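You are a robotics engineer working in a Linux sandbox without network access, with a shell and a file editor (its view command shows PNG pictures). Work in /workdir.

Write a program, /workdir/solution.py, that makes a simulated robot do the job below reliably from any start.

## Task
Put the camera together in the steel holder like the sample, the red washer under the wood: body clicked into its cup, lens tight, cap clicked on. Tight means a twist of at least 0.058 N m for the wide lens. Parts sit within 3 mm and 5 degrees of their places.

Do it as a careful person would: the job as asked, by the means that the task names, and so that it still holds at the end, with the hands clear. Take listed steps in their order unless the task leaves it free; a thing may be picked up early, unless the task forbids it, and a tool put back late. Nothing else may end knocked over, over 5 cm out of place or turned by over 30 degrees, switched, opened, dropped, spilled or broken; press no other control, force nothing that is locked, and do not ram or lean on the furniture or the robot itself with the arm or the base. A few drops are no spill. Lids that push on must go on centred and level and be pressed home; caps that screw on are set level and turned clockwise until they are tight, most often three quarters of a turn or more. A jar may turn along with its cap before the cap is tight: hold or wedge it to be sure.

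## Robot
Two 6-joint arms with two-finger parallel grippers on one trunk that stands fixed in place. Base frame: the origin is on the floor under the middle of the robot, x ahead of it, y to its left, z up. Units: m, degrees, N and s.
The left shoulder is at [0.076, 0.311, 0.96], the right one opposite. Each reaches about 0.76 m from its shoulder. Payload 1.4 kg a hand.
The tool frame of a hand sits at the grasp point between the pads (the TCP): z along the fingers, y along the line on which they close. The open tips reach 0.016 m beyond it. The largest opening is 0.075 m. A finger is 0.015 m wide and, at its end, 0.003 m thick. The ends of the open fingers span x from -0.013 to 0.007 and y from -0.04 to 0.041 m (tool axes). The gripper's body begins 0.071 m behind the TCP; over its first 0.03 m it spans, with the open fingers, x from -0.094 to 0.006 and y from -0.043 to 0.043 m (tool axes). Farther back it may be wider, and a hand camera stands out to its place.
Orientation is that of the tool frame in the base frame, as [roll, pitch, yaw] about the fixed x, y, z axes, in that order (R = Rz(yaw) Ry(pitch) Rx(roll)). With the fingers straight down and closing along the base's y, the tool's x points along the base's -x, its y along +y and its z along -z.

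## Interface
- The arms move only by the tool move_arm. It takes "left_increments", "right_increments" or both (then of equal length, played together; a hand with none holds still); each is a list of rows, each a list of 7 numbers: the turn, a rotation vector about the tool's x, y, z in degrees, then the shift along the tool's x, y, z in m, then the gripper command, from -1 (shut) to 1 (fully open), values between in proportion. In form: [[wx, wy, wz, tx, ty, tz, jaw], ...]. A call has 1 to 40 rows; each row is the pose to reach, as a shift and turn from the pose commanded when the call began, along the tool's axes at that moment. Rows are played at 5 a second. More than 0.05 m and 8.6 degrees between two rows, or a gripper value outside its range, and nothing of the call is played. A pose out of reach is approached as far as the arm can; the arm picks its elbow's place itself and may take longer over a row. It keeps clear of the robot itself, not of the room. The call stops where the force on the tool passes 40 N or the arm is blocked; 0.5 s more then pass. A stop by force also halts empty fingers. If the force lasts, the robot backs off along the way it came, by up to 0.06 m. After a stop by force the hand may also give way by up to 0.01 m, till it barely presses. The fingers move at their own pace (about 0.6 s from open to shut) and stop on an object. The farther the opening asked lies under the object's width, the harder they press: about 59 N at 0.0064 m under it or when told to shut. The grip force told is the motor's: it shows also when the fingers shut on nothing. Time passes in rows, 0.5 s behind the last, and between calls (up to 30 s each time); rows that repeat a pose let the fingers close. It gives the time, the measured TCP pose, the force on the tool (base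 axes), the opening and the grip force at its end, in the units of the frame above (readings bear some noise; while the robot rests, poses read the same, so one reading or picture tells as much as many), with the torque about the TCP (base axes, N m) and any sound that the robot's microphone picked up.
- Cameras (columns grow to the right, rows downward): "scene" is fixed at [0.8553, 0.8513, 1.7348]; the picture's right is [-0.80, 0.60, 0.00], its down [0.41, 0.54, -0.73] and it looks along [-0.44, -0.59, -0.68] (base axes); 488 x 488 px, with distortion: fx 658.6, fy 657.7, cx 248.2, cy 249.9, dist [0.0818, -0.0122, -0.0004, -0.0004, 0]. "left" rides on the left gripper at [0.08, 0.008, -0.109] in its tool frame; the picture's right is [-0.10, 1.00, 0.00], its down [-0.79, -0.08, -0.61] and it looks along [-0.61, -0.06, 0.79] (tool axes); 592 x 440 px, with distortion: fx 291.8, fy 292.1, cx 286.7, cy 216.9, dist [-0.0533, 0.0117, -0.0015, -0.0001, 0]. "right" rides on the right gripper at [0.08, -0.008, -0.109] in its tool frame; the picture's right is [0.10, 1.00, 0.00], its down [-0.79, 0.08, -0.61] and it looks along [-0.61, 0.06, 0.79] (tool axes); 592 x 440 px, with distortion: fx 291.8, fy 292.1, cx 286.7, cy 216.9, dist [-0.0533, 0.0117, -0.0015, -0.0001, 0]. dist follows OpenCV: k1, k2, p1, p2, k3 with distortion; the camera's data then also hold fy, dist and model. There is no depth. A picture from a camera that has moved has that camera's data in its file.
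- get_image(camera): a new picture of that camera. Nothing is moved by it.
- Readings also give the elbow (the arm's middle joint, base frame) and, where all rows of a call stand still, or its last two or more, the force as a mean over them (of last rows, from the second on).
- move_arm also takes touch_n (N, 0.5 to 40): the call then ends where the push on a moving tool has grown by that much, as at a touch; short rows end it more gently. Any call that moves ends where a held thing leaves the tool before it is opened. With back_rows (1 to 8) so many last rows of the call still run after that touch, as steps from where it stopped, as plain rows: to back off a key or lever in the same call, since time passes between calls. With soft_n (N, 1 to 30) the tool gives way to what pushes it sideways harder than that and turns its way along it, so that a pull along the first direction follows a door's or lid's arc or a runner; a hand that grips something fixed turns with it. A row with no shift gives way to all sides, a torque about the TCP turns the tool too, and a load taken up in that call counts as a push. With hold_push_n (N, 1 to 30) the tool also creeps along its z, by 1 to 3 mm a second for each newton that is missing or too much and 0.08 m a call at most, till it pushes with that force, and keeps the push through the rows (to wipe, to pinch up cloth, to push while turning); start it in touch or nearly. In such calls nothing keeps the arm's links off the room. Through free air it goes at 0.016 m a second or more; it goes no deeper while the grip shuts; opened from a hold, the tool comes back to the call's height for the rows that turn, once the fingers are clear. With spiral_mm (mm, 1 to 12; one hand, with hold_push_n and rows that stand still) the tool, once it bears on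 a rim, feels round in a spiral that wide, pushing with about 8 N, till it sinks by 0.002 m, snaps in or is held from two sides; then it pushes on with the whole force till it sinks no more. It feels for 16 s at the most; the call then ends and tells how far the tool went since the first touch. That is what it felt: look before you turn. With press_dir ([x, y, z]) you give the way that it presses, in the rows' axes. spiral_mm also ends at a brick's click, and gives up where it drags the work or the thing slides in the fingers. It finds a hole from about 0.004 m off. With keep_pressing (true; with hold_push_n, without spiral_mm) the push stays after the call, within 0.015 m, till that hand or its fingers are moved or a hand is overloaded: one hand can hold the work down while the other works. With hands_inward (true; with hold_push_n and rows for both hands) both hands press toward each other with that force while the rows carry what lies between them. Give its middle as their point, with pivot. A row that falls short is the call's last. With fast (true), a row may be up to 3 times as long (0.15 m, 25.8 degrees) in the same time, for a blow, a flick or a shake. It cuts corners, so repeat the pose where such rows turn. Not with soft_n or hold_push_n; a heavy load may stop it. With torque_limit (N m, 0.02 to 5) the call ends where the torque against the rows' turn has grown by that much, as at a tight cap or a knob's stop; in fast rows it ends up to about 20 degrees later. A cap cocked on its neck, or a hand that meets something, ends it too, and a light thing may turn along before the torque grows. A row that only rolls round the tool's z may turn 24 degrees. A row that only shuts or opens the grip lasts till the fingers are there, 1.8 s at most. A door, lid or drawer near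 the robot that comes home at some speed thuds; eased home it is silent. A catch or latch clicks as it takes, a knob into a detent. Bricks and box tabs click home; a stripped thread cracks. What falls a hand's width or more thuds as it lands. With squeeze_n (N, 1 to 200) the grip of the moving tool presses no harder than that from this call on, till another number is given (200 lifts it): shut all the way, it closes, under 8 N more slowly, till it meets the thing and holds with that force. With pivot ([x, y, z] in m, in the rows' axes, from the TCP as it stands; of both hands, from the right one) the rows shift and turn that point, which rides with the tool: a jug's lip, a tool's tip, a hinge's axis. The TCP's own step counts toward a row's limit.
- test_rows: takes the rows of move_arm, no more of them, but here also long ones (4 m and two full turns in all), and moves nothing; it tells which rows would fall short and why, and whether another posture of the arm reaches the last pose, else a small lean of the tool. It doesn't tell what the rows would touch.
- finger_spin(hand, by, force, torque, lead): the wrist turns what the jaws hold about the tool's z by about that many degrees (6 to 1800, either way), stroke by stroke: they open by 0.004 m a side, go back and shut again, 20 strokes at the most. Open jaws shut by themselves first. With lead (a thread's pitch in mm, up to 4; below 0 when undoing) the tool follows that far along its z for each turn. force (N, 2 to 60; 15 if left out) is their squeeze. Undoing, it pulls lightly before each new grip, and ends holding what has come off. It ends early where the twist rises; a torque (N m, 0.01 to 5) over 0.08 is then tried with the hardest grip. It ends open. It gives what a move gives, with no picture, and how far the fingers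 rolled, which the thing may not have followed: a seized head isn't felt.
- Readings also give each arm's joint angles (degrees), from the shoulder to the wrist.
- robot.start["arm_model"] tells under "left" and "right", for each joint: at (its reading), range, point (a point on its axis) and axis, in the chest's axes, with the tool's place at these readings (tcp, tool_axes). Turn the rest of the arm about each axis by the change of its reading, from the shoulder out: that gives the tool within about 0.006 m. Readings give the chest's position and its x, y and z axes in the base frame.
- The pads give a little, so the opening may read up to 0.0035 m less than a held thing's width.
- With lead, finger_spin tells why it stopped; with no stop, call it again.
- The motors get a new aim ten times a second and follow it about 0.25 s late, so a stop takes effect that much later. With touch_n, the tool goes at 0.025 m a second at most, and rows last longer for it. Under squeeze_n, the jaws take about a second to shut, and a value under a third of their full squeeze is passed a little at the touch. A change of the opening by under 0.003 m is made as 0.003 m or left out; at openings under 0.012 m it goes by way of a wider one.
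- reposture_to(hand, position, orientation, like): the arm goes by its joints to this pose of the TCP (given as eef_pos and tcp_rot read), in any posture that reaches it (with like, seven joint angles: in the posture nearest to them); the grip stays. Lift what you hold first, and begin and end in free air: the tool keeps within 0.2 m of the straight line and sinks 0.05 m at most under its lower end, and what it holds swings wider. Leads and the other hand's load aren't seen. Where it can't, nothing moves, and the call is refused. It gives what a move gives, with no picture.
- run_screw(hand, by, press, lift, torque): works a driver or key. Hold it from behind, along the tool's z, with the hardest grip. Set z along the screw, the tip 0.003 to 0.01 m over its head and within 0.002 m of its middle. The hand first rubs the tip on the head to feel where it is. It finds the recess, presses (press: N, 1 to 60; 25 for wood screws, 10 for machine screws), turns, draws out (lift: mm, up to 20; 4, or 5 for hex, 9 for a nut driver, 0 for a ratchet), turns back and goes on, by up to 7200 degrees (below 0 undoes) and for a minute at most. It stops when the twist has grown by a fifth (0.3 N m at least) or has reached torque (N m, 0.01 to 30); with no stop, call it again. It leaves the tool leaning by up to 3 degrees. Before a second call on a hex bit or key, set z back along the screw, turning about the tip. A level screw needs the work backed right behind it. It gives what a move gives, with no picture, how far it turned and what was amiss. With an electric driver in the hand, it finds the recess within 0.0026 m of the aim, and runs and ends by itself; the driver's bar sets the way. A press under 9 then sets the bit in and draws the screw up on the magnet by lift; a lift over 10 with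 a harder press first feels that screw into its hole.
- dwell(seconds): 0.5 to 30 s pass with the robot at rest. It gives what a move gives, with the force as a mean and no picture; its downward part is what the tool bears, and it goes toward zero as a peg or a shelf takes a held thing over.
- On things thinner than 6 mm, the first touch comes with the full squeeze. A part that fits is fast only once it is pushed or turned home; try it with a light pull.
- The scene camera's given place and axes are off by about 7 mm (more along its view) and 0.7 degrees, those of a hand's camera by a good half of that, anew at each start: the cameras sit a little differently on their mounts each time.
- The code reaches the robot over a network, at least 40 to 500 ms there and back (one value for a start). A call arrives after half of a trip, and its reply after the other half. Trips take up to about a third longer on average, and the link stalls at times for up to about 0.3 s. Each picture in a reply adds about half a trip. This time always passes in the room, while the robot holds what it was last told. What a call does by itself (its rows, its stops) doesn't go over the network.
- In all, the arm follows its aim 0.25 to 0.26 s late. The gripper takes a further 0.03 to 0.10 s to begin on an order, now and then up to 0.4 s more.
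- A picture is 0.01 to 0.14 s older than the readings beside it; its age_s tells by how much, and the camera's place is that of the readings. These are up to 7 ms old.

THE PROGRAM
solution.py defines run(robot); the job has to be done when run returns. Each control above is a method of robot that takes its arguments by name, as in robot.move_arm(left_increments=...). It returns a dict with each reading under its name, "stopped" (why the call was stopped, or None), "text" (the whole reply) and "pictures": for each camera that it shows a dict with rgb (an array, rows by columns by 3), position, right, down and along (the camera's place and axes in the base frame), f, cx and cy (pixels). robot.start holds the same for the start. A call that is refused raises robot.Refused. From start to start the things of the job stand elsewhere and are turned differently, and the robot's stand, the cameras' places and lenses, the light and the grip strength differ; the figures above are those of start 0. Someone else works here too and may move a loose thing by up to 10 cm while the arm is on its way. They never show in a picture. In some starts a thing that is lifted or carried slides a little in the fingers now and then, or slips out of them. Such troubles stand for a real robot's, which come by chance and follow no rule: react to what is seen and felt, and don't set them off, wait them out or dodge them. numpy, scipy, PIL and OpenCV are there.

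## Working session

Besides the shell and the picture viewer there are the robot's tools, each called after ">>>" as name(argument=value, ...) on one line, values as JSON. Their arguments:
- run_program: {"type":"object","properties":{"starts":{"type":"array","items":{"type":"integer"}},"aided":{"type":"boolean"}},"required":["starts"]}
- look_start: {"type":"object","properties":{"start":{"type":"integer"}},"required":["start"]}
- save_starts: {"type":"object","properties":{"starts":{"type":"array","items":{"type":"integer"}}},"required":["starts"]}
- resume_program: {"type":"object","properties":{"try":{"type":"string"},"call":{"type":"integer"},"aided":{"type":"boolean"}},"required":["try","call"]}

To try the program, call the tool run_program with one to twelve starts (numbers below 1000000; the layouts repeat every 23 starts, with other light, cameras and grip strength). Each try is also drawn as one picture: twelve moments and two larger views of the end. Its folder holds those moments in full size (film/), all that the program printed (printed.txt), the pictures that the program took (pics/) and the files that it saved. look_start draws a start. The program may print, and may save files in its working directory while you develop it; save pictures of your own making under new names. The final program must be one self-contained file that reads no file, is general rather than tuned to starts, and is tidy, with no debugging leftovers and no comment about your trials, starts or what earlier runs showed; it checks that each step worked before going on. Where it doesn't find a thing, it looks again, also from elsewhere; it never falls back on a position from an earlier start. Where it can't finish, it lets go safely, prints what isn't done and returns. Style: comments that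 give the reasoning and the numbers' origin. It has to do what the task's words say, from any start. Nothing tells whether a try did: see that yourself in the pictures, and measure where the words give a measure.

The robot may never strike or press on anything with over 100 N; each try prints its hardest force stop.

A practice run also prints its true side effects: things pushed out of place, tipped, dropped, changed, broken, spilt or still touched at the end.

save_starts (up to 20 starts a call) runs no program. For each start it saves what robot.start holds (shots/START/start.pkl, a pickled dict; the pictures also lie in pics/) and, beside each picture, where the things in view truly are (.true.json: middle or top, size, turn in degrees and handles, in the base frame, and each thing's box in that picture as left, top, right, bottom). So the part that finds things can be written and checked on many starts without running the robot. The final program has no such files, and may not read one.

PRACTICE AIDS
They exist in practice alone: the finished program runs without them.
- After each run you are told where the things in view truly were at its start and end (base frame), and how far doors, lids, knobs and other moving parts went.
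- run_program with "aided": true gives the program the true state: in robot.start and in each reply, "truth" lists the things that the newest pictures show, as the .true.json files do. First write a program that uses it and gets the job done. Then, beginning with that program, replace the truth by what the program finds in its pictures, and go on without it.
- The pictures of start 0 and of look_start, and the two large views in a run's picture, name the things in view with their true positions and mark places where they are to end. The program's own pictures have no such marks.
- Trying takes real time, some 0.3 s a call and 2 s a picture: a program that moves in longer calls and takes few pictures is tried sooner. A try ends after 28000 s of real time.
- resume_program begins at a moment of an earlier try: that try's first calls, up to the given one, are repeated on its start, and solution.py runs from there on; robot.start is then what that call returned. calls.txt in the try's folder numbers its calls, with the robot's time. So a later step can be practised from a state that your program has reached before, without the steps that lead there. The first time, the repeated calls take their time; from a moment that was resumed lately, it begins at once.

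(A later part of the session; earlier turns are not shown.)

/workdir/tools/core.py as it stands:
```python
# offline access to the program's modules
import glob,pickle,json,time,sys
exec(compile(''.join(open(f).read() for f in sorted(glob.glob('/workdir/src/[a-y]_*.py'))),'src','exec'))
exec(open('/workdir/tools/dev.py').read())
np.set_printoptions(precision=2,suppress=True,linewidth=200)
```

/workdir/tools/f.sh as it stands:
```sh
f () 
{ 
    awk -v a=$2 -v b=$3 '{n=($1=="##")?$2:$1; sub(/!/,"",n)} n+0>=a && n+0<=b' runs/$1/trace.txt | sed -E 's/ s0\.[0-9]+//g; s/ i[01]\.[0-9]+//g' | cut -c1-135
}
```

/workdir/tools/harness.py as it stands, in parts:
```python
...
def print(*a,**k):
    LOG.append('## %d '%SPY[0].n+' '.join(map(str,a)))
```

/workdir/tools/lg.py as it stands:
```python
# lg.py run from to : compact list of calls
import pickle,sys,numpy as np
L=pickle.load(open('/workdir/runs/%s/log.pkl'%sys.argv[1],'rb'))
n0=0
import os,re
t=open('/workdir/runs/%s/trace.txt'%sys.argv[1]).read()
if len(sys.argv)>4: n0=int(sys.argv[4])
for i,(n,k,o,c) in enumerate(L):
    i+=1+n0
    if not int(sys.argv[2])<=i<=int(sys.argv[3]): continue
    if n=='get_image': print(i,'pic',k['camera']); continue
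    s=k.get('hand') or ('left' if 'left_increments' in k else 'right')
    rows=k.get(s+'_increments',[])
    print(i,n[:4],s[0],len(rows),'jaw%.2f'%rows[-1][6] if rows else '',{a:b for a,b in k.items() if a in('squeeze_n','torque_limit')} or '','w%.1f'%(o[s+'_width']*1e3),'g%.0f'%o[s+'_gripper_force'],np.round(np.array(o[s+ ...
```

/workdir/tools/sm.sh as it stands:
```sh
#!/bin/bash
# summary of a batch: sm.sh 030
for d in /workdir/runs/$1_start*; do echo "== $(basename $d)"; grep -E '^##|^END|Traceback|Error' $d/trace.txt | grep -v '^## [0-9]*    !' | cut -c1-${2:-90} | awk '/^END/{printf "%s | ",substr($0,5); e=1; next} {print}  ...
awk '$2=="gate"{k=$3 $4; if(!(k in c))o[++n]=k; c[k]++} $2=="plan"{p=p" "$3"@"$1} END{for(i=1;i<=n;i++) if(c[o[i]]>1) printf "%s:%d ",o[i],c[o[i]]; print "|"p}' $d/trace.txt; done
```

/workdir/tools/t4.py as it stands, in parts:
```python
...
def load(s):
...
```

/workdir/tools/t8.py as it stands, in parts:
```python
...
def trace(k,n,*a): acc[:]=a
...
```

```bash
cd /workdir; tools/sm.sh 034 | uniq -f2 -c | cut -c5-260
```

```text
  1 == 034_start1
  1 ## 47 cup: the cup has slid in the fingers
  1 cup 0.0 1.0 12.0 t0 y-21 | body 0.0 1.0 25.6 t0 y86 | washer 0.0 1.0 53.0 t0 y-99 | wood 0.0 1.0 57.5 t0 y178 | plate 0.0 1.0 92.0 t0 y-40 | lens 0.0 1.0 95.7 t0 y-32 | cap 1.0 1.0 106.0 t0 y67 | 
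  1 cup53:2 lens104:2 | cup@13 cup@51 body@114 washer@168 wood@207 wood@226 plate@268 lens@311 cap@448
  1 == 034_start10
  1 ## 25 cup: the cup has slid in the fingers
  1 ## 46 cup: the fingers didn't close on the cup
  1 ## 55 cup: the cup isn't where it was
  1 cup 0.0 0.0 12.0 t0 y-9 | body 0.0 0.0 25.6 t0 y86 | washer 0.0 0.0 53.0 t0 y-107 | wood 0.0 0.0 57.5 t0 y-2 | plate 1.0 0.0 92.0 t0 y-108 | lens 0.0 0.0 95.7 t0 y-137 | cap 0.0 0.0 104.0 t0 y-78 | 
  1 cup53:2 cup24.3:2 wood87.5:2 plate104:2 lens104:2 | cup@16 cup@27 cup@35 cup@49 cup@61 body@136 washer@186 wood@221 wood@240 plate@285 lens@318 cap@446
  1 == 034_start12
  1 ## 89 body: stopped in row 10 (left hand): the held thing left the tool; the commanded pos
  1 ## 418 cap: the cap has slid in the fingers
  1 cup 0.0 0.0 12.0 t0 y-28 | body 0.0 0.0 25.6 t0 y-93 | washer 0.0 0.0 53.0 t0 y-101 | wood -1.0 0.0 57.5 t0 y-1 | plate 1.0 0.0 92.0 t0 y-149 | lens 0.0 0.0 95.7 t0 y161 | cap 0.0 0.0 104.0 t0 y90 | 
  1 | cup@12 body@75 body@95 washer@141 wood@184 wood@203 plate@243 lens@271 cap@399 cap@422
  1 == 034_start19
  1 ## 17 cup: the cup isn't where it was
  1 ## 296 lens: the lens has slid in the fingers
  1 cup 0.0 0.0 12.0 t0 y-106 | body 0.0 0.0 25.6 t0 y87 | washer 0.0 0.0 53.0 t0 y-174 | wood 0.0 0.0 57.5 t0 y179 | plate 1.0 0.0 92.0 t0 y-145 | lens 0.0 0.0 95.7 t0 y-15 | cap 1.0 0.0 106.0 t0 y-50 | 
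  1 cup24.3:2 washer87.5:2 | cup@13 cup@20 body@89 body@107 washer@155 wood@192 wood@211 plate@251 lens@284 lens@298 lens@306 cap@438
  1 == 034_start2
  1 ## 122 body: the body has slid in the fingers
  1 ## 299 plate: the plate has slid in the fingers
  2 ## 477 cap: the cap has slid in the fingers
  1 cup 0.0 0.0 12.0 t0 y-42 | body 0.0 0.0 25.6 t0 y87 | washer 0.0 0.0 53.0 t0 y-39 | wood 0.0 0.0 57.5 t0 y-1 | plate 0.0 0.0 92.0 t0 y-17 | lens 0.0 0.0 95.7 t0 y117 | cap 0.0 0.0 104.0 t0 y-61 | 
  1 cup53:2 wood104:2 wood87.5:2 plate104:2 | cup@15 body@99 body@126 washer@175 wood@215 plate@272 plate@302 lens@329 cap@468 cap@479 cap@488
  1 == 034_start21
  1 cup 0.0 0.0 12.0 t0 y178 | body 0.0 0.0 25.6 t0 y87 | washer -1.0 0.0 53.0 t0 y-121 | wood -1.0 0.0 57.5 t0 y178 | plate 0.0 0.0 92.0 t0 y134 | lens 0.0 0.0 95.7 t0 y137 | cap 0.0 0.0 106.0 t0 y-136 | 
  1 wood87.5:4 lens104:2 | cup@13 body@74 body@94 washer@147 wood@188 wood@206 plate@267 lens@311 cap@447
  1 == 034_start4
  1 ## 312 plate: the plate has slid in the fingers
  1 cup 0.0 0.0 12.0 t0 y-28 | body 0.0 0.0 25.6 t0 y86 | washer 0.0 0.0 53.0 t0 y-114 | wood -1.0 0.0 57.5 t0 y178 | plate 0.0 0.0 92.0 t0 y-102 | lens 0.0 0.0 95.7 t0 y-136 | cap 0.0 0.0 106.0 t0 y39 | 
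  1 cup24.3:2 lens104:2 | cup@13 body@79 body@100 washer@145 wood@180 wood@198 plate@243 plate@261 lens@318 cap@456
  1 == 034_start6
  1 ## 34 cup: the cup lies the other way round
  1 ## 124 body: the body has slid in the fingers
  2 ## 262 body: the body won't go in
  1 ## 458 body: the body has slid in the fingers
  1 ## 563 body: the body won't go in
  1 ## 586 body: stopped in row 6 (left hand): the held thing left the tool; the commanded pos
  1 ## 754 body: the body has slid in the fingers
  1 Traceback (most recent call last):
  1 cup24.3:2 body53:6 body47.5:6 body29.7:51 washer87.5:2 lens104:2 | cup@13 cup@30 cup@37 body@105 body@128 body@266 body@376 body@462 body@567 body@576 body@593 body@758 body@767 washer@821 wood@866 wood@886 plate@928 lens@976
```

```bash
cd /workdir && . tools/f.sh; f 034_start6 60 270
```

```text
62 held cup [w1.60] [w1.50] T: 0.2 -0.3 28.0 t1 y-151 E: -0.0 -0.4 28.6 t0 y-0
70 held cup [w1.56] [w1.46] T: 0.0 -1.0 27.0 t0 y-151 E: 0.0 -0.7 27.4 t0 y-0
78 held cup [w1.57] [w1.47] T: 1.1 -1.3 27.0 t1 y-152 E: 0.1 -0.0 27.5 t1 y-1
86 held cup [w1.58] [w1.48] T: 1.1 -1.3 27.0 t1 y-152 E: 0.0 -0.3 27.7 t1 y-1
92 held cup [w1.58] [w1.48] T: 1.1 -1.3 28.0 t1 y-152 E: 0.1 -0.9 27.7 t1 y-1
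95 held cup [w1.51] [w1.41] T: 0.1 -1.3 22.0 t1 y-152 E: -0.2 -0.4 22.6 t1 y-1
95 gate cup 24.3 22.6 T: 0.1 -1.3 22.0 t1 y-152 E: -0.2 -0.4 22.6 t1 y-1
99 held cup [w1.46] [w1.36] T: 0.1 -1.3 21.0 t1 y-152 E: 0.1 -0.1 21.0 t1 y-0
99 gate cup 24.3 21.0 T: 0.1 -1.3 21.0 t1 y-152 E: 0.1 -0.1 21.0 t1 y-0
105 inspect cup [w1.50] [0.1 0.  0.9 0.  0.  0. ] T: 0.0 0.0 12.0 t0 y-152 E: 0.1 0.0 12.9 t0 y0
105 plan body left final c2.1 w22 take(h-91 l24) put(h-10 l75)
108 take body [w1.47] T: -133.9 -78.7 18.8 t97 y156 E: -134.1 -78.8 19.2 t97 y156
110 take body [w1.39] T: -133.9 -78.7 18.8 t97 y156 E: -134.4 -79.2 19.2 t97 y156
112 take body [w1.25] T: -134.5 -78.4 18.8 t97 y155 E: -134.5 -79.4 19.2 t97 y156
118 held body [w1.51] [w1.41] T: -135.5 -78.4 39.8 t97 y155 E: -135.1 -79.2 39.9 t97 y155
120 watch -12.4 71.1
124 held body [w1.49] [w2.78] [w2.82] T: 3.6 -8.5 60.5 t12 y115 E: 18.1 -6.2 61.2 t12 y89
## 124 body: the body has slid in the fingers
128 plan body left final c4.4 w22 take(h-11 l75) put(h-10 l63)
129 watch -12.9 71.1
133 held body [w2.97] [w2.77] [w2.78] T: 0.4 0.7 57.6 t1 y116 E: -0.1 1.5 58.3 t0 y90
136 held body [w3.01] [w2.81] [w2.80] T: 2.0 0.0 56.6 t0 y117 E: 1.2 0.1 56.9 t0 y91
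139 held body [w2.97] [w2.77] [w2.79] T: -0.6 0.7 47.6 t1 y118 E: -1.1 1.1 48.0 t1 y91
139 gate body 53 48.0 T: -0.6 0.7 47.6 t1 y118 E: -1.1 1.1 48.0 t1 y91
142 held body [w2.94] [w2.74] [w2.76] T: 2.0 0.0 50.6 t0 y118 E: 0.7 0.2 50.5 t1 y91
145 held body [w2.98] [w2.76] [w2.79] T: 2.0 -1.0 50.6 t0 y118 E: 0.8 -0.4 51.0 t0 y91
148 held body [w2.93] [w2.72] [w2.75] T: -0.6 -0.3 43.6 t1 y118 E: -1.4 0.5 43.3 t2 y91
148 gate body 47.5 43.3 T: -0.6 -0.3 43.6 t1 y118 E: -1.4 0.5 43.3 t2 y91
152 held body [w2.93] [w2.74] [w2.75] T: 1.0 -1.0 32.6 t0 y118 E: 0.5 -0.8 32.6 t0 y91
155 held body [w2.85] [w2.67] [w2.66] T: 0.0 -1.0 29.6 t0 y118 E: -0.2 -0.5 29.3 t0 y91
155 gate body 29.7 29.3 T: 0.0 -1.0 29.6 t0 y118 E: -0.2 -0.5 29.3 t0 y91
159 held body [w2.87] [w2.65] [w2.68] T: 0.0 -1.0 29.6 t0 y118 E: -0.2 -1.1 29.3 t0 y91
159 gate body 29.7 29.3 T: 0.0 -1.0 29.6 t0 y118 E: -0.2 -1.1 29.3 t0 y91
162 held body [w2.93] [w2.74] [w2.74] T: 0.0 -1.0 29.6 t0 y118 E: 0.0 -1.0 30.2 t0 y91
166 held body [w2.90] [w2.71] [w2.71] T: 1.0 -1.0 31.6 t0 y118 E: 0.8 -0.6 31.5 t1 y91
169 held body [w2.87] [w2.66] [w2.70] T: 1.0 -1.0 29.6 t0 y118 E: 1.3 -0.7 29.9 t1 y91
169 gate body 29.7 29.9 T: 1.0 -1.0 29.6 t0 y118 E: 1.3 -0.7 29.9 t1 y91
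173 held body [w2.87] [w2.68] [w2.67] T: 1.0 -1.0 29.6 t0 y118 E: 1.9 -0.8 29.9 t1 y91
173 gate body 29.7 29.9 T: 1.0 -1.0 29.6 t0 y118 E: 1.9 -0.8 29.9 t1 y91
176 held body [w2.90] [w2.74] [w2.71] T: 1.0 -1.0 30.6 t0 y118 E: 1.3 -0.6 30.7 t1 y92
179 held body [w2.94] [w2.74] [w2.75] T: 1.0 -1.0 31.6 t0 y118 E: 1.6 -0.6 31.7 t1 y91
182 held body [w2.89] [w2.68] [w2.69] T: 1.0 -1.0 29.6 t0 y118 E: 1.6 -0.6 29.8 t1 y92
182 gate body 29.7 29.8 T: 1.0 -1.0 29.6 t0 y118 E: 1.6 -0.6 29.8 t1 y92
186 held body [w2.86] [w2.65] [w2.67] T: 1.0 -1.0 29.6 t0 y118 E: 1.9 -0.9 29.9 t1 y92
186 gate body 29.7 29.9 T: 1.0 -1.0 29.6 t0 y118 E: 1.9 -0.9 29.9 t1 y92
189 held body [w2.89] [w2.68] [w2.68] T: 1.0 -1.0 30.6 t0 y118 E: 1.7 -1.0 30.6 t1 y92
193 held body [w2.91] [w2.72] [w2.72] T: -0.6 -1.3 33.6 t1 y117 E: -1.1 -0.1 33.9 t1 y92
196 held body [w2.90] [w2.71] [w2.70] T: -0.6 -2.3 33.6 t1 y117 E: -0.4 -0.8 34.4 t1 y92
199 held body [w2.82] [w2.64] [w2.63] T: -0.6 -2.3 29.6 t1 y117 E: -1.7 -0.3 29.6 t1 y92
199 gate body 29.7 29.6 T: -0.6 -2.3 29.6 t1 y117 E: -1.7 -0.3 29.6 t1 y92
203 held body [w2.90] [w2.69] [w2.68] T: -0.6 -2.3 29.6 t1 y118 E: -0.4 -0.6 29.4 t1 y92
203 gate body 29.7 29.4 T: -0.6 -2.3 29.6 t1 y118 E: -0.4 -0.6 29.4 t1 y92
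206 held body [w2.93] [w2.73] [w2.74] T: 0.4 -2.3 32.6 t1 y118 E: 0.7 -1.0 32.6 t1 y92
210 held body [w2.94] [w2.74] [w2.74] T: -0.2 -1.6 34.6 t2 y117 E: 1.0 -0.0 34.4 t2 y92
218 held body [w2.90] [w2.70] [w2.70] T: 1.4 -0.3 33.6 t1 y116 E: 1.0 0.6 33.7 t1 y91
221 held body [w2.91] [w2.73] [w2.72] T: 0.4 -0.3 29.6 t1 y116 E: 0.8 0.7 30.0 t1 y91
221 gate body 29.7 30.0 T: 0.4 -0.3 29.6 t1 y116 E: 0.8 0.7 30.0 t1 y91
225 held body [w2.90] [w2.70] [w2.69] T: -0.6 -2.3 29.6 t1 y116 E: 0.7 -1.6 29.5 t1 y91
225 gate body 29.7 29.5 T: -0.6 -2.3 29.6 t1 y116 E: 0.7 -1.6 29.5 t1 y91
228 held body [w2.91] [w2.71] [w2.70] T: -0.6 -2.3 31.6 t1 y116 E: 0.6 -1.7 31.7 t1 y91
234 held body [w2.83] [w2.63] [w2.63] T: -0.6 -3.3 32.6 t1 y116 E: 0.3 -2.4 33.3 t0 y92
237 held body [w2.86] [w2.64] [w2.66] T: 1.0 -3.0 33.6 t0 y116 E: 1.1 -2.6 34.4 t0 y92
243 held body [w2.87] [w2.66] [w2.69] T: 1.0 -2.0 33.6 t0 y116 E: 1.4 -2.5 34.5 t0 y92
248 held body [w2.84] [w2.64] [w2.66] T: 0.0 -3.0 33.6 t0 y116 E: 1.0 -2.6 34.0 t0 y91
252 held body [w2.86] [w2.67] [w2.68] T: 0.0 -3.0 33.6 t0 y116 E: 0.7 -2.7 33.8 t0 y91
255 held body [w2.87] [w2.65] [w2.65] T: -0.6 -2.3 29.6 t1 y116 E: 0.2 -2.0 29.4 t0 y91
255 gate body 29.7 29.4 T: -0.6 -2.3 29.6 t1 y116 E: 0.2 -2.0 29.4 t0 y91
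259 held body [w2.83] [w2.64] [w2.60] T: -0.6 -3.3 29.6 t1 y116 E: 0.7 -2.2 29.5 t0 y92
259 gate body 29.7 29.5 T: -0.6 -3.3 29.6 t1 y116 E: 0.7 -2.2 29.5 t0 y92
262 held body [w2.85] [w2.65] [w2.66] T: -0.6 -3.3 30.6 t1 y116 E: 1.1 -2.0 31.0 t1 y92
## 262 body: the body won't go in
266 plan body left final c8.4 w22 take(h-13 l65) put(h-15 l64)
267 watch -17.3 71.0
```

```bash
cd /workdir && export OMP_NUM_THREADS=1; cat tools/v.py tools/snap.py tools/t8.py; python3 tools/lg.py 034_start6 105 135
```

```text
# v.py RUN name call call ... : pictures with the outline of the estimate before the fit
exec(open('/workdir/tools/snap.py').read())
S=Snaps(sys.argv[1]); name=sys.argv[2]; ims=[]
for n in map(int,sys.argv[3:]):
    job,T,pic=S.look(n); w=job.world
    if name in w.state:
        f=judged(w,pic,name); print(n,pic.camera,'w%.2f s%.2f i%.2f'%(f.worth,f.score,f.in_sight),'T',rel(T,name) if name in T else '','E',est(job,name))
        c=pic.project(carry(inverse(w.pose(pic.camera))@w.pose(name),HULLS[name])).mean(0)
    else: f=None; c=pic.project(carry(inverse(w.pose(pic.camera)),[T[name][:3,3]]))[0]
    ims.append(show(job,pic,[name] if f else ['holder'],f,np.r_[c-[75,65],c+[75,65]],sc=2.6))
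sheet(ims,min(len(ims),3))
# load a run's snapshots: S=Snaps('026_start3'); job,T,pic=S.at(call)
exec(open('/workdir/tools/core.py').read())
exec(open('/workdir/src/h_job.py').read()) if 'Job' not in globals() else None
import io,os
class _U(pickle.Unpickler):
    def persistent_load(s,k): return None if k=='spy' else globals()[k]
class Snaps:
    def __init__(s,run):
        s.d='/workdir/runs/'+run; s.S=pickle.load(open(s.d+'/snaps.pkl','rb'))
        f=sorted((x for x in os.listdir(s.d+'/pics') if x.endswith('.png')),key=lambda x:int(x.split('_')[0]))
        s.files=f[len(f)-len(s.S):]; s.calls=[x[0] for x in s.S]
    def at(s,n):
        i=s.calls.index(n); _,cam,data,b=s.S[i]
        assert cam in s.files[i],(cam,s.files[i])
        job,T,_,_=_U(io.BytesIO(b)).load()
        data=dict(data,rgb=cv2.imread(s.d+'/pics/'+s.files[i])[...,::-1])
        return job,T,cam,data
    def look(s,n):
        job,T,cam,data=s.at(n); w=job.world
        w.robot=SimpleNamespace(get_image=lambda camera:{'pictures':{camera:data}})
        pic=job.hands[cam].look() if cam!='scene' else w.picture('scene')
        return job,T,pic
def rel(T,a,b='holder'):
    r=inverse(T[b])@T[a]
    return '%s %s t%.1f y%.0f'%(a,' '.join('%.1f'%v for v in r[:3,3]*1e3),angle_between(r[:3,2],UP),heading(r[:3,0]))
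def est(job,a,b='holder'): return rel({a:job.world.pose(a),b:job.world.pose(b)},a,b)
def show(job,pic,names,fit=None,box=None,sc=2):
    w=job.world
    o=fit.outline if fit is not None and hasattr(fit,'outline') else w.outline(pic,names)
    im=draw(pic,o,fit.trust if fit is not None and hasattr(fit,'trust') else None,sc=sc)
    m=cv2.resize(pic.hidden,None,fx=sc,fy=sc,interpolation=cv2.INTER_NEAREST); im[cv2.morphologyEx(m,cv2.MORPH_GRADIENT,np.ones((2,2),np.uint8))>0]=(255,255,0)
    if box is None:
        c=o.pixels.mean(0); box=np.r_[c-[140,100],c+[140,100]]
    x0,y0,x1,y1=(np.array(box)*sc).astype(int); im=np.pad(im,((400,400),(400,400),(0,0)))[y0+400:y0+400+int(round((box[3]-box[1])*sc)),x0+400:x0+400+int(round((box[2]-box[0])*sc))]
    return np.ascontiguousarray(im[::-1,::-1])
def sheet(ims,cols,out='/workdir/view/a.png'):
    ims=list(ims)+[np.zeros_like(ims[0])]*(-len(ims)%cols)
    cv2.imwrite(out,np.vstack([np.hstack(ims[i:i+cols]) for i in range(0,len(ims),cols)]))
# t8.py part RUN... : replay sight_held with one persistent world per stretch of holding; error statistics
exec(open('/workdir/tools/snap.py').read())
np.set_printoptions(precision=1,suppress=True,linewidth=200)
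acc=[]
def trace(k,n,*a): acc[:]=a
part=sys.argv[1]; ALL=[]
for run in [a for a in sys.argv[2:] if a[0]!='-']:
    S=Snaps(run); J=None; E=[]; last=None
    tr=[l.split() for l in open(S.d+'/trace.txt')]
    want={int(l[0])-1 for l in tr if len(l)>2 and l[1]=='held' and l[2]==part}; breaks=[int(l[0]) for l in tr if len(l)>2 and l[1]=='watch']
    for n in S.calls:
        if n not in want or n+1 not in S.calls: continue
        job,T,cam,data=S.at(n); h=job.hand
        if not h.held or cam!=h.side or job.other().parked: continue
        _,T2,cam2,data2=S.at(n+1)
        if cam2==cam: continue
        k=sum(b<=n for b in breaks)
        if k!=last: J=job; last=k
        for s in SIDES: J.world.arms[s].__dict__.update(job.world.arms[s].__dict__)
        D={cam:data,cam2:data2}; w=J.world; w.robot=SimpleNamespace(get_image=lambda camera:{'pictures':{camera:D[camera]}})
        try: J.sight_held()
        except Lost as e: print(n,e); continue
        e=inverse(w.pose('holder'))@w.pose(h.held); r=inverse(T2['holder'])@T2[h.held]; E.append((e-r)[:3,3]*1e3)
        if '-v' in sys.argv: print('  ',n+1,E[-1],' '.join('%.2f'%a.worth for a in acc))
    if E: E=np.array(E); ALL.append(E); print(run,len(E),'mean',E.mean(0),'sd',E.std(0),'max %.1f'%np.abs(E).max())
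E=np.vstack(ALL); print(part,len(E),'rms',np.sqrt((E**2).mean(0)).round(2).tolist())
105 pic left
106 move l 22 jaw-0.04  w35.2 g0 [605.4  29.9 853.8] [22.8, 54.1, 0.0, 62.6, 24.7, 88.8, 50.7] 
107 move l 22 jaw-0.04  w35.2 g0 [536.5  31.2 819.3] [18.4, 66.9, 0.0, 44.7, 60.4, 67.5, 83.4] 
108 pic left
109 move l 14 jaw-0.04  w35.2 g0 [537.5  22.3 798.9] [19.2, 70.0, 0.0, 43.4, 58.3, 67.2, 84.1] 
110 pic left
111 move l 12 jaw-0.04  w35.2 g0 [539.9  21.  783. ] [19.3, 72.2, 0.0, 42.7, 56.7, 67.2, 84.2] 
112 pic left
113 move l 10 jaw-0.04  w35.2 g0 [539.4  20.7 780.3] [19.3, 72.7, 0.0, 42.4, 56.7, 67.2, 84.0] 
114 move l 9 jaw-0.04  w35.2 g0 [539.5  21.1 780.8] [19.3, 72.5, 0.0, 42.4, 56.8, 67.4, 84.0] 
115 move l 9 jaw-0.04  w35.2 g0 [539.3  21.9 779.6] [19.3, 72.6, 0.0, 42.5, 56.8, 67.5, 84.0] 
116 move l 2 jaw-1.00 {'squeeze_n': 50} w22.0 g49 [539.2  21.8 780.1] [19.3, 72.6, 0.0, 42.4, 57.0, 67.5, 84.0] 
117 move l 14 jaw-1.00  w22.0 g49 [538.7  23.4 800.7] [19.2, 71.0, 0.0, 41.0, 60.3, 67.5, 83.9] 
118 pic left
119 move l 22 jaw-1.00  w21.2 g50 [612.9  21.  823. ] [22.3, 57.9, 0.0, 64.6, 15.8, 84.5, 47.1] 
120 move l 22 jaw-1.00  w21.2 g49 [649.8  57.7 864.4] [25.9, 50.7, 0.0, 91.6, -36.6, 104.7, 3.1] 
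121 move r 22 jaw1.00  w74.8 g0 [ 505.  -329.4  955. ] [-9.7, 29.0, 0.0, 75.2, 55.5, 68.1, -23.1] 
122 move r 22 jaw1.00  w74.8 g0 [611.7 -66.8 931.8] [14.3, 51.3, 0.0, 53.7, 35.6, 47.3, -45.2] 
123 pic left
124 pic right
125 move r 22 jaw1.00  w74.8 g0 [ 504.2 -329.7  954.9] [-9.7, 28.9, 0.0, 75.3, 55.6, 68.2, -23.3] 
126 move r 22 jaw1.00  w74.8 g0 [ 265.7 -444.7  987. ] [-35.3, 4.8, 0.0, 97.9, 77.0, 89.7, -0.1] 
127 move l 2 jaw-1.00  w21.2 g48 [649.3  58.2 863.5] [25.9, 50.7, 0.0, 91.7, -36.6, 104.7, 3.1] 
128 move l 8 jaw-1.00  w21.2 g49 [649.6  58.9 863.1] [25.8, 50.7, 0.0, 91.7, -36.5, 104.6, 3.0] 
129 move l 11 jaw-1.00  w21.2 g49 [640.7  64.  864.3] [25.3, 48.3, 0.0, 83.6, -13.1, 103.4, 5.5] 
130 move r 22 jaw1.00  w74.8 g0 [ 503.9 -330.   954.6] [-9.9, 28.9, 0.0, 75.5, 55.6, 67.9, -23.3] 
131 move r 22 jaw1.00  w74.8 g0 [613.3 -67.2 931.8] [14.3, 51.2, 0.0, 54.0, 35.0, 47.5, -45.1] 
132 pic left
133 pic right
134 move l 10 jaw-1.00  w21.2 g49 [642.3  63.1 864.2] [25.2, 48.6, 0.0, 83.5, -13.8, 103.4, 6.2] 
135 pic left
```

```bash
cd /workdir && export OMP_NUM_THREADS=1; . tools/f.sh; f 034_start6 262 830 | grep -E "##|plan|take|inspect|press|gate body 53" | cut -c1-150
```

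```text
## 262 body: the body won't go in
266 plan body left final c8.4 w22 take(h-13 l65) put(h-15 l64)
277 gate body 53 47.8 T: -2.2 -0.6 47.6 t2 y115 E: -2.5 0.3 47.8 t2 y91
## 372 body: the body won't go in
376 plan body left final c12.4 w22 take(h-17 l68) put(h-19 l68)
393 gate body 53 48.8 T: -0.3 0.5 48.6 t2 y112 E: -1.4 0.5 48.8 t2 y92
## 458 body: the body has slid in the fingers
462 plan body left final c16.8 w22 take(h-24 l75) put(h-25 l75)
473 gate body 53 49.3 T: -1.0 1.0 48.6 t0 y106 E: -1.1 0.6 49.3 t1 y91
## 563 body: the body won't go in
567 plan body left relay c18.0 w22 take(h-28 l78) put(h-34 l36)
576 plan body left final c6.9 w22 take(h-93 l17) put(h0 l80)
578 take body [w1.31] T: -125.0 32.9 18.8 t97 y177 E: -124.6 33.7 19.6 t97 y177
580 take body [w1.27] T: -125.0 32.9 18.8 t97 y177 E: -125.2 33.9 19.7 t97 y177
582 take body [w1.15] T: -125.0 32.9 18.8 t97 y177 E: -125.4 34.2 19.7 t97 y177
## 586 body: stopped in row 6 (left hand): the held thing left the tool; the commanded pose is now the measured one
593 plan body left final c6.9 w22 take(h-91 l17) put(h0 l80)
596 take body [w1.30] T: -112.0 48.9 18.8 t97 y-180 E: -111.8 49.4 19.6 t96 y180
598 take body [w1.26] T: -112.0 48.9 18.8 t97 y-180 E: -112.4 49.3 19.6 t96 y180
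600 take body [w1.20] T: -112.0 48.9 18.8 t97 y-180 E: -112.5 49.1 19.6 t96 y180
615 gate body 53 49.6 T: -1.7 0.0 49.6 t1 y90 E: -1.3 0.1 49.6 t1 y90
## 754 body: the body has slid in the fingers
758 plan body left relay c17.1 w22 take(h2 l88) put(h47 l10)
767 plan body left final c1.1 w22 take(h25 l28) put(h9 l70)
769 take body [w1.46] T: -103.3 44.7 18.8 t97 y-45 E: -107.9 42.4 19.5 t97 y-45
771 take body [w1.23] T: -104.3 45.7 18.8 t97 y-45 E: -104.3 43.0 19.8 t97 y-44
773 take body [w1.06] T: -104.3 45.7 18.8 t97 y-45 E: -106.0 43.7 19.8 t97 y-44
794 gate body 53 38.7 T: -1.7 1.0 38.6 t1 y90 E: -1.7 0.9 38.7 t1 y90
818 press 18
821 inspect body [w1.57] [-0.   0.   0.6  0.   0.   0. ] T: 0.0 0.0 25.6 t0 y90 E: 0.0 -0.0 25.4 t0 y90
821 plan washer left final c2.1 w38 take(h37 l50) put(h-22 l50)
823 take washer [w1.54] T: -116.0 206.0 7.0 t0 y-90 E: -115.1 208.2 7.3 t0 y-1
825 take washer [w1.43] T: -116.0 206.0 7.0 t0 y-90 E: -114.0 207.3 7.4 t0 y-1
827 take washer [w1.41] T: -116.0 206.0 7.0 t0 y-90 E: -113.8 207.3 7.4 t0 y-1
```

```bash
cd /workdir && export OMP_NUM_THREADS=1; . tools/f.sh; f 034_start6 600 760 | cut -c1-150 | awk 'NR<14 || /gate/'; python3 - <<'E'
import pickle,glob,re
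for d in sorted(glob.glob('/workdir/runs/03[0-4]_start*')):
    try: L=pickle.load(open(d+'/log.pkl','rb'))
    except: continue
    tr=open(d+'/trace.txt').read().split('\n')
    out=[]
    for l in tr:
        p=l.split()
        if len(p)>2 and p[1]=='held' and p[2]=='body':
            n=int(p[0]); o=L[n-1][2]; s='left' if o['left_gripper_force']>5 else 'right'
            m=re.findall(r't(\d+) y(-?\d+)',l)
            out.append('%.1f/t%s/%d'%(o[s+'_width']*1e3,m[0][0],(int(m[0][1])-int(m[1][1])+90)%180-90))
    u=[x for i,x in enumerate(out) if i==0 or x.split('/')[0]!=out[i-1].split('/')[0] or abs(int(x.split('/')[1][1:])-int(out[i-1].split('/')[1][1:]))>5]
    print(d.split('/')[-1],' '.join(u)[:200])
E
```

```text
600 take body [w1.20] T: -112.0 48.9 18.8 t97 y-180 E: -112.5 49.1 19.6 t96 y180
603 held body [w1.57] [w1.47] T: -112.3 48.9 43.8 t97 y-179 E: -113.4 49.1 44.6 t97 y-180
605 watch -2.8 71.0
609 held body [w3.01] [w2.82] [w2.83] T: -3.7 -3.0 58.6 t1 y89 E: -4.1 -3.5 59.1 t1 y90
612 held body [w2.97] [w2.77] [w2.78] T: -0.7 -1.0 56.6 t1 y90 E: 0.2 -0.6 57.0 t1 y90
615 held body [w2.92] [w2.73] [w2.76] T: -1.7 0.0 49.6 t1 y90 E: -1.3 0.1 49.6 t1 y90
615 gate body 53 49.6 T: -1.7 0.0 49.6 t1 y90 E: -1.3 0.1 49.6 t1 y90
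618 held body [w2.95] [w2.76] [w2.76] T: 0.3 -1.0 51.6 t1 y90 E: 1.0 -0.7 51.5 t1 y90
621 held body [w2.86] [w2.66] [w2.72] T: -0.7 0.0 43.6 t1 y90 E: -0.8 0.1 43.2 t1 y90
621 gate body 47.5 43.2 T: -0.7 0.0 43.6 t1 y90 E: -0.8 0.1 43.2 t1 y90
625 held body [w2.83] [w2.64] [w2.63] T: 1.0 1.0 32.6 t0 y90 E: 0.9 0.2 33.0 t0 y90
628 held body [w2.84] [w2.67] [w2.64] T: 2.0 0.0 32.6 t0 y90 E: 1.5 -0.2 33.3 t0 y90
631 held body [w2.80] [w2.57] [w2.63] T: 1.0 0.0 29.6 t0 y90 E: 1.5 0.3 29.4 t1 y90
631 gate body 29.7 29.4 T: 1.0 0.0 29.6 t0 y90 E: 1.5 0.3 29.4 t1 y90
635 gate body 29.7 30.9 T: 0.3 -2.0 30.6 t1 y90 E: 0.8 -1.5 30.9 t1 y91
641 gate body 29.7 31.0 T: 0.3 -2.0 30.6 t1 y90 E: 0.3 -1.4 31.0 t1 y91
645 gate body 29.7 32.8 T: 1.3 -1.0 32.6 t1 y90 E: 1.4 -0.5 32.8 t1 y91
683 gate body 29.7 32.6 T: 1.0 -1.0 32.6 t0 y91 E: 1.7 -0.7 32.6 t1 y92
687 gate body 29.7 34.4 T: 1.0 -1.0 33.6 t0 y91 E: 2.1 -0.6 34.4 t0 y92
697 gate body 29.7 33.6 T: -0.7 -2.0 33.6 t1 y90 E: -0.4 -1.4 33.6 t0 y92
701 gate body 29.7 36.0 T: 2.0 -1.0 35.6 t0 y91 E: 1.5 -0.9 36.0 t0 y92
750 gate body 29.7 43.5 T: -1.1 -3.0 42.7 t3 y91 E: 2.7 -0.7 43.5 t3 y92Traceback (most recent call last):
  File "<stdin>", line 10, in <module>
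KeyError: 'left_gripper_force'
```

```bash
cd /workdir && export OMP_NUM_THREADS=1; . tools/f.sh; python3 tools/lg.py 034_start6 620 700 | grep -v pic | cut -c1-150; f 034_start6 628 700 | cut -c1-150
```

```text
622 move l 13 jaw-1.00  w21.6 g47 [653.   59.1 842.5] [29.1, 57.8, 0.0, 89.3, -46.2, 119.1, 3.6] 
623 move l 9 jaw-1.00  w21.6 g48 [653.   57.7 843.4] [29.3, 57.9, 0.0, 89.3, -46.6, 119.1, 3.5] 
626 move l 9 jaw-1.00  w21.6 g47 [653.3  57.7 843.7] [29.2, 57.9, 0.0, 89.3, -46.7, 119.1, 3.9] 
629 move l 12 jaw-1.00  w21.6 g48 [652.8  58.9 839.8] [29.1, 58.3, 0.0, 89.3, -46.8, 119.0, 3.9] 
632 move l 27 jaw-1.00  w21.6 g48 [653.5  57.  840.2] [29.4, 58.6, 0.0, 88.7, -46.8, 119.5, 3.6] 
633 move l 27 jaw-1.00  w21.6 g48 [651.9  55.2 840.5] [29.6, 58.5, 0.0, 89.2, -47.4, 119.4, 3.8] 
636 move l 9 jaw-1.00  w21.6 g48 [652.3  55.9 841.4] [29.5, 58.4, 0.0, 89.2, -47.3, 119.6, 3.8] 
639 move l 11 jaw-1.00  w21.6 g48 [652.2  56.3 840.7] [29.5, 58.5, 0.0, 89.2, -47.4, 119.5, 3.8] 
642 move l 28 jaw-1.00  w21.6 g48 [654.2  58.1 841.2] [29.4, 58.7, 0.0, 88.7, -47.4, 120.0, 3.6] 
643 move l 28 jaw-1.00  w21.6 g48 [653.   56.2 842.3] [29.6, 58.7, 0.0, 89.1, -48.3, 120.0, 3.4] 
646 move l 8 jaw-1.00  w21.6 g48 [653.   56.7 842.8] [29.6, 58.6, 0.0, 89.1, -48.2, 120.2, 3.3] 
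649 move l 9 jaw-1.00  w21.6 g48 [654.1  56.9 842.4] [29.5, 58.6, 0.0, 88.6, -47.1, 120.1, 3.4] 
650 move l 9 jaw-1.00  w21.6 g47 [654.2  57.5 841.8] [29.4, 58.6, 0.0, 88.6, -47.1, 120.1, 3.4] 
651 move l 9 jaw-1.00  w21.6 g48 [654.   57.3 842.1] [29.5, 58.6, 0.0, 88.6, -47.2, 120.1, 3.4] 
652 move l 9 jaw-1.00  w21.6 g48 [654.2  57.6 842. ] [29.4, 58.6, 0.0, 88.6, -47.2, 120.1, 3.4] 
653 move l 9 jaw-1.00  w21.6 g48 [654.3  57.6 842.8] [29.4, 58.6, 0.0, 88.6, -47.2, 120.1, 3.5] 
654 move l 9 jaw-1.00  w21.6 g48 [654.   56.8 842.9] [29.5, 58.6, 0.0, 88.6, -47.2, 120.1, 3.5] 
657 move l 9 jaw-1.00  w21.6 g47 [653.9  56.5 842.7] [29.6, 58.6, 0.0, 88.6, -47.3, 120.2, 3.3] 
658 move l 9 jaw-1.00  w21.6 g48 [653.9  56.7 842.4] [29.5, 58.7, 0.0, 88.7, -47.4, 120.1, 3.3] 
659 move l 9 jaw-1.00  w21.6 g48 [653.9  57.4 842.3] [29.5, 58.7, 0.0, 88.7, -47.4, 120.2, 3.3] 
660 move l 9 jaw-1.00  w21.6 g47 [653.6  56.7 842.3] [29.6, 58.7, 0.0, 88.7, -47.4, 120.2, 3.4] 
661 move l 9 jaw-1.00  w21.6 g47 [653.6  56.5 842.3] [29.6, 58.7, 0.0, 88.7, -47.4, 120.2, 3.5] 
662 move l 9 jaw-1.00  w21.6 g48 [653.7  56.9 842.5] [29.5, 58.7, 0.0, 88.7, -47.5, 120.2, 3.5] 
665 move l 9 jaw-1.00  w21.6 g48 [653.7  56.9 842.5] [29.5, 58.7, 0.0, 88.7, -47.6, 120.2, 3.5] 
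666 move l 9 jaw-1.00  w21.6 g48 [653.7  56.9 842.6] [29.6, 58.7, 0.0, 88.7, -47.6, 120.2, 3.5] 
667 move l 9 jaw-1.00  w21.6 g48 [653.8  56.8 842.9] [29.6, 58.7, 0.0, 88.8, -47.7, 120.2, 3.5] 
668 move l 8 jaw-1.00  w21.6 g48 [653.9  57.3 842.6] [29.5, 58.7, 0.0, 88.8, -47.9, 120.2, 3.4] 
669 move l 9 jaw-1.00  w21.6 g47 [653.8  57.1 842.7] [29.5, 58.7, 0.0, 88.8, -47.9, 120.2, 3.5] 
670 move l 8 jaw-1.00  w21.6 g48 [653.9  57.3 842.6] [29.5, 58.7, 0.0, 88.8, -47.9, 120.2, 3.5] 
673 move l 8 jaw-1.00  w21.6 g48 [653.8  57.1 842.8] [29.5, 58.7, 0.0, 88.8, -48.0, 120.3, 3.5] 
674 move l 8 jaw-1.00  w21.6 g48 [653.8  57.6 842.6] [29.5, 58.7, 0.0, 88.9, -48.1, 120.2, 3.5] 
675 move l 8 jaw-1.00  w21.6 g48 [653.7  57.2 842.3] [29.5, 58.7, 0.0, 88.8, -47.9, 120.2, 3.5] 
676 move l 9 jaw-1.00  w21.6 g47 [653.8  57.3 842.7] [29.5, 58.7, 0.0, 88.8, -48.0, 120.3, 3.6] 
677 move l 8 jaw-1.00  w21.6 g47 [653.9  57.5 842.3] [29.5, 58.7, 0.0, 88.7, -47.7, 120.2, 3.6] 
678 move l 9 jaw-1.00  w21.6 g47 [653.8  57.3 842.2] [29.5, 58.8, 0.0, 88.7, -47.8, 120.3, 3.6] 
681 move l 11 jaw-1.00  w21.6 g48 [653.9  57.1 842.2] [29.5, 58.8, 0.0, 88.8, -47.9, 120.2, 3.6] 
684 move l 29 jaw-1.00  w21.6 g47 [654.8  57.  842.5] [29.6, 59.0, 0.0, 88.3, -47.9, 120.7, 3.3] 
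685 move l 29 jaw-1.00  w21.6 g48 [654.6  56.2 843.5] [29.7, 59.1, 0.0, 88.5, -48.8, 120.6, 3.1] 
688 move l 8 jaw-1.00  w21.6 g48 [654.8  56.9 844.1] [29.7, 59.1, 0.0, 88.5, -48.8, 120.7, 3.1] 
691 move l 10 jaw-1.00  w21.6 g47 [654.3  57.1 845. ] [29.5, 58.9, 0.0, 89.2, -49.7, 120.1, 2.8] 
692 move l 10 jaw-1.00  w21.6 g47 [653.2  56.4 844. ] [29.7, 58.6, 0.0, 89.1, -48.6, 120.3, 3.3] 
695 move l 12 jaw-1.00  w21.6 g48 [653.   56.5 843.3] [29.6, 58.7, 0.0, 89.1, -48.7, 120.2, 3.4] 
698 move l 29 jaw-1.00  w21.6 g48 [654.6  56.8 844.3] [29.7, 59.1, 0.0, 88.8, -49.4, 120.7, 3.2] 
699 move l 29 jaw-1.00  w21.6 g47 [655.1  57.  844.8] [29.6, 59.2, 0.0, 88.8, -49.9, 120.6, 3.1] 
628 held body [w2.84] [w2.67] [w2.64] T: 2.0 0.0 32.6 t0 y90 E: 1.5 -0.2 33.3 t0 y90
631 held body [w2.80] [w2.57] [w2.63] T: 1.0 0.0 29.6 t0 y90 E: 1.5 0.3 29.4 t1 y90
631 gate body 29.7 29.4 T: 1.0 0.0 29.6 t0 y90 E: 1.5 0.3 29.4 t1 y90
635 held body [w2.84] [w2.61] [w2.53] T: 0.3 -2.0 30.6 t1 y90 E: 0.8 -1.5 30.9 t1 y91
635 gate body 29.7 30.9 T: 0.3 -2.0 30.6 t1 y90 E: 0.8 -1.5 30.9 t1 y91
638 held body [w2.87] [w2.68] [w2.66] T: 0.3 -2.0 31.6 t1 y90 E: 0.4 -1.3 31.6 t1 y91
641 held body [w2.84] [w2.57] [w2.66] T: 0.3 -2.0 30.6 t1 y90 E: 0.3 -1.4 31.0 t1 y91
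641 gate body 29.7 31.0 T: 0.3 -2.0 30.6 t1 y90 E: 0.3 -1.4 31.0 t1 y91
645 held body [w2.84] [w2.62] [w2.62] T: 1.3 -1.0 32.6 t1 y90 E: 1.4 -0.5 32.8 t1 y91
645 gate body 29.7 32.8 T: 1.3 -1.0 32.6 t1 y90 E: 1.4 -0.5 32.8 t1 y91
648 held body [w2.81] [w2.59] [w2.61] T: 0.3 -1.0 32.6 t1 y90 E: 1.2 -0.3 33.0 t1 y92
656 held body [w2.86] [w2.66] [w2.66] T: 1.3 -1.0 31.6 t1 y90 E: 1.4 -0.5 32.4 t0 y92
664 held body [w2.82] [w2.50] [w2.63] T: 1.0 -1.0 32.6 t0 y90 E: 1.5 -0.5 32.5 t0 y92
672 held body [w2.87] [w2.52] [w2.67] T: 1.0 -1.0 32.6 t0 y90 E: 1.7 -0.6 32.9 t1 y92
680 held body [w2.80] [w2.61] [w2.64] T: 1.0 -1.0 32.6 t0 y91 E: 1.8 -0.6 32.6 t0 y92
683 held body [w2.88] [w2.68] [w2.68] T: 1.0 -1.0 32.6 t0 y91 E: 1.7 -0.7 32.6 t1 y92
683 gate body 29.7 32.6 T: 1.0 -1.0 32.6 t0 y91 E: 1.7 -0.7 32.6 t1 y92
687 held body [w2.81] [w2.61] [w2.66] T: 1.0 -1.0 33.6 t0 y91 E: 2.1 -0.6 34.4 t0 y92
687 gate body 29.7 34.4 T: 1.0 -1.0 33.6 t0 y91 E: 2.1 -0.6 34.4 t0 y92
690 held body [w2.83] [w2.60] [w2.65] T: 2.0 -1.0 33.6 t0 y91 E: 1.8 -0.5 34.4 t0 y92
694 held body [w2.82] [w2.61] [w2.65] T: -0.7 -2.0 33.6 t1 y90 E: -0.5 -1.4 34.6 t1 y92
697 held body [w2.81] [w2.61] [w2.66] T: -0.7 -2.0 33.6 t1 y90 E: -0.4 -1.4 33.6 t0 y92
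697 gate body 29.7 33.6 T: -0.7 -2.0 33.6 t1 y90 E: -0.4 -1.4 33.6 t0 y92
```

```bash
cd /workdir && export OMP_NUM_THREADS=1; python3 - <<'E'
import pickle,glob,re
for d in sorted(glob.glob('/workdir/runs/03[0-4]_start*')):
    try: L=pickle.load(open(d+'/log.pkl','rb'))
    except: continue
    tr=open(d+'/trace.txt').read().split('\n')
    out=[]
    for l in tr:
        p=l.split()
        if len(p)>2 and p[1]=='plan' and p[2]=='body': out.append('|'+' '.join(p[4:5]+p[6:]))
        if len(p)>2 and p[1]=='held' and p[2]=='body':
            n=int(p[0])
            if n>len(L): continue
            o=[c[2] for c in L[:n] if 'left_gripper_force' in c[2]][-1]; s='left' if o['left_gripper_force']>5 else 'right'
            m=re.findall(r't(\d+) y(-?\d+)',l)
            out.append('%.1f/t%s/%d'%(o[s+'_width']*1e3,m[0][0],(int(m[0][1])-int(m[1][1])+90)%180-90))
    u=[x for i,x in enumerate(out) if x[0]=='|' or out[i-1][0]=='|' or abs(float(x.split('/')[0])-float(out[i-1].split('/')[0]))>.15 or abs(int(x.split('/')[1][1:])-int(out[i-1].split('/')[1][1:]))>5]
    print(d.split('/')[-1],' '.join(u)[:300])
E
```

```text
030_start18 |relay w20 take(h7 l28) put(h-120 l28) 19.7/t97/0 19.5/t97/-1 |final w22 take(h59 l28) put(h-0 l70) 21.8/t97/0 21.8/t0/-1
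030_start2 |final w22 take(h106 l37) put(h19 l65) 22.0/t98/2 22.0/t1/-4 |final w22 take(h20 l64) put(h20 l64) 22.0/t0/-4 21.7/t1/-3
030_start4 
030_start8 |final w22 take(h-95 l24) put(h10 l75) 22.0/t97/0 |final w22 take(h-114 l27) put(h0 l70) 21.8/t97/0 21.8/t1/-1
031_start21 |relay w20 take(h49 l39) put(h64 l39) 19.4/t96/0 |final w22 take(h-76 l32) put(h0 l65) 21.7/t97/0 21.7/t0/1
031_start4 |relay w22 take(h41 l36) put(h-45 l37) 21.9/t97/0 |final w22 take(h-45 l25) put(h-0 l70) 21.7/t97/1 21.7/t0/0
031_start6 |final w22 take(h-94 l29) put(h-10 l70) 22.0/t97/0 22.0/t0/0
031_start7 |final w22 take(h51 l37) put(h-20 l65) |final w22 take(h51 l37) put(h-20 l65) |relay w22 take(h15 l26) put(h105 l27) 21.8/t97/0 |final w22 take(h105 l41) put(h-0 l55) 21.8/t97/0 21.8/t1/0
032_start0 |final w22 take(h-19 l32) put(h-0 l65) 21.6/t89/0 |final w22 take(h-21 l32) put(h-0 l56) 21.6/t0/0
032_start1 |final w22 take(h43 l39) put(h-10 l60) 22.0/t99/0 22.0/t1/0
032_start14 |relay w22 take(h65 l32) put(h-105 l33) 22.0/t98/1 |final w22 take(h75 l27) put(h-0 l70) 21.7/t91/0 |final w22 take(h74 l27) put(h-0 l64) 21.7/t0/-2
032_start21 |relay w20 take(h49 l39) put(h50 l39) 19.4/t97/1 |final w22 take(h-90 l32) put(h0 l65) 21.7/t97/0 21.7/t0/1
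032_start22 |final w22 take(h-51 l43) put(h-40 l80) 20.5/t100/-3 |relay w20 take(h-51 l45) put(h-18 l43) 20.5/t97/-1 |final w22 take(h-95 l27) put(h0 l70) 22.0/t97/0 22.0/t0/0
032_start5 |relay w22 take(h11 l37) put(h-90 l27) 21.8/t107/0 |final w22 take(h71 l47) put(h-40 l80) 21.1/t107/0 |relay w21 take(h70 l46) put(h-38 l44) 21.4/t96/0 |final w22 take(h-105 l32) put(h-0 l65) 21.8/t97/-1 21.8/t1/0
032_start7 |final w22 take(h63 l29) put(h-20 l75) 21.8/t97/0 21.8/t2/0
032_start9 |final w22 take(h-117 l24) put(h-10 l75) 21.9/t97/0 21.9/t1/0
033_start1 
034_start1 |final w22 take(h43 l39) put(h-10 l60) 22.0/t99/0 22.0/t1/1
034_start10 |final w22 take(h-135 l24) put(h-10 l75) 21.8/t97/-1 21.8/t1/0
034_start12 |final w22 take(h-104 l29) put(h-10 l70) 22.0/t97/0 |final w22 take(h-94 l28) put(h-10 l70) 22.0/t97/0 22.0/t1/0
034_start19 |relay w22 take(h-54 l12) put(h-9 l12) 21.8/t97/1 |final w22 take(h46 l36) put(h0 l60) 21.8/t97/0 21.8/t1/-1
034_start2 |final w22 take(h107 l37) put(h20 l65) 22.0/t98/1 22.0/t1/-4 |final w22 take(h19 l66) put(h20 l66) 21.7/t0/-4
034_start21 |relay w20 take(h49 l39) put(h50 l39) 19.4/t97/0 |final w22 take(h-90 l32) put(h0 l65) 21.7/t97/1 21.7/t0/0
034_start4 |relay w22 take(h40 l36) put(h-45 l37) 21.9/t97/0 |final w22 take(h-45 l25) put(h-0 l70) 21.7/t97/0 21.7/t0/0
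034_start6 |final w22 take(h-91 l24) put(h-10 l75) 22.0/t97/0 21.2/t12/26 |final w22 take(h-11 l75) put(h-10 l63) 21.2/t1/26 |final w22 take(h-13 l65) put(h-15 l64) 21.2/t1/25 21.6/t2/23 |final w22 take(h-17 l68) put(h-19 l68) 21.6/t0/20 21.2/t3/21 |final w22 take(h-24 l75) put(h-25 l75) 21.2/t0/15 |relay w22 
```

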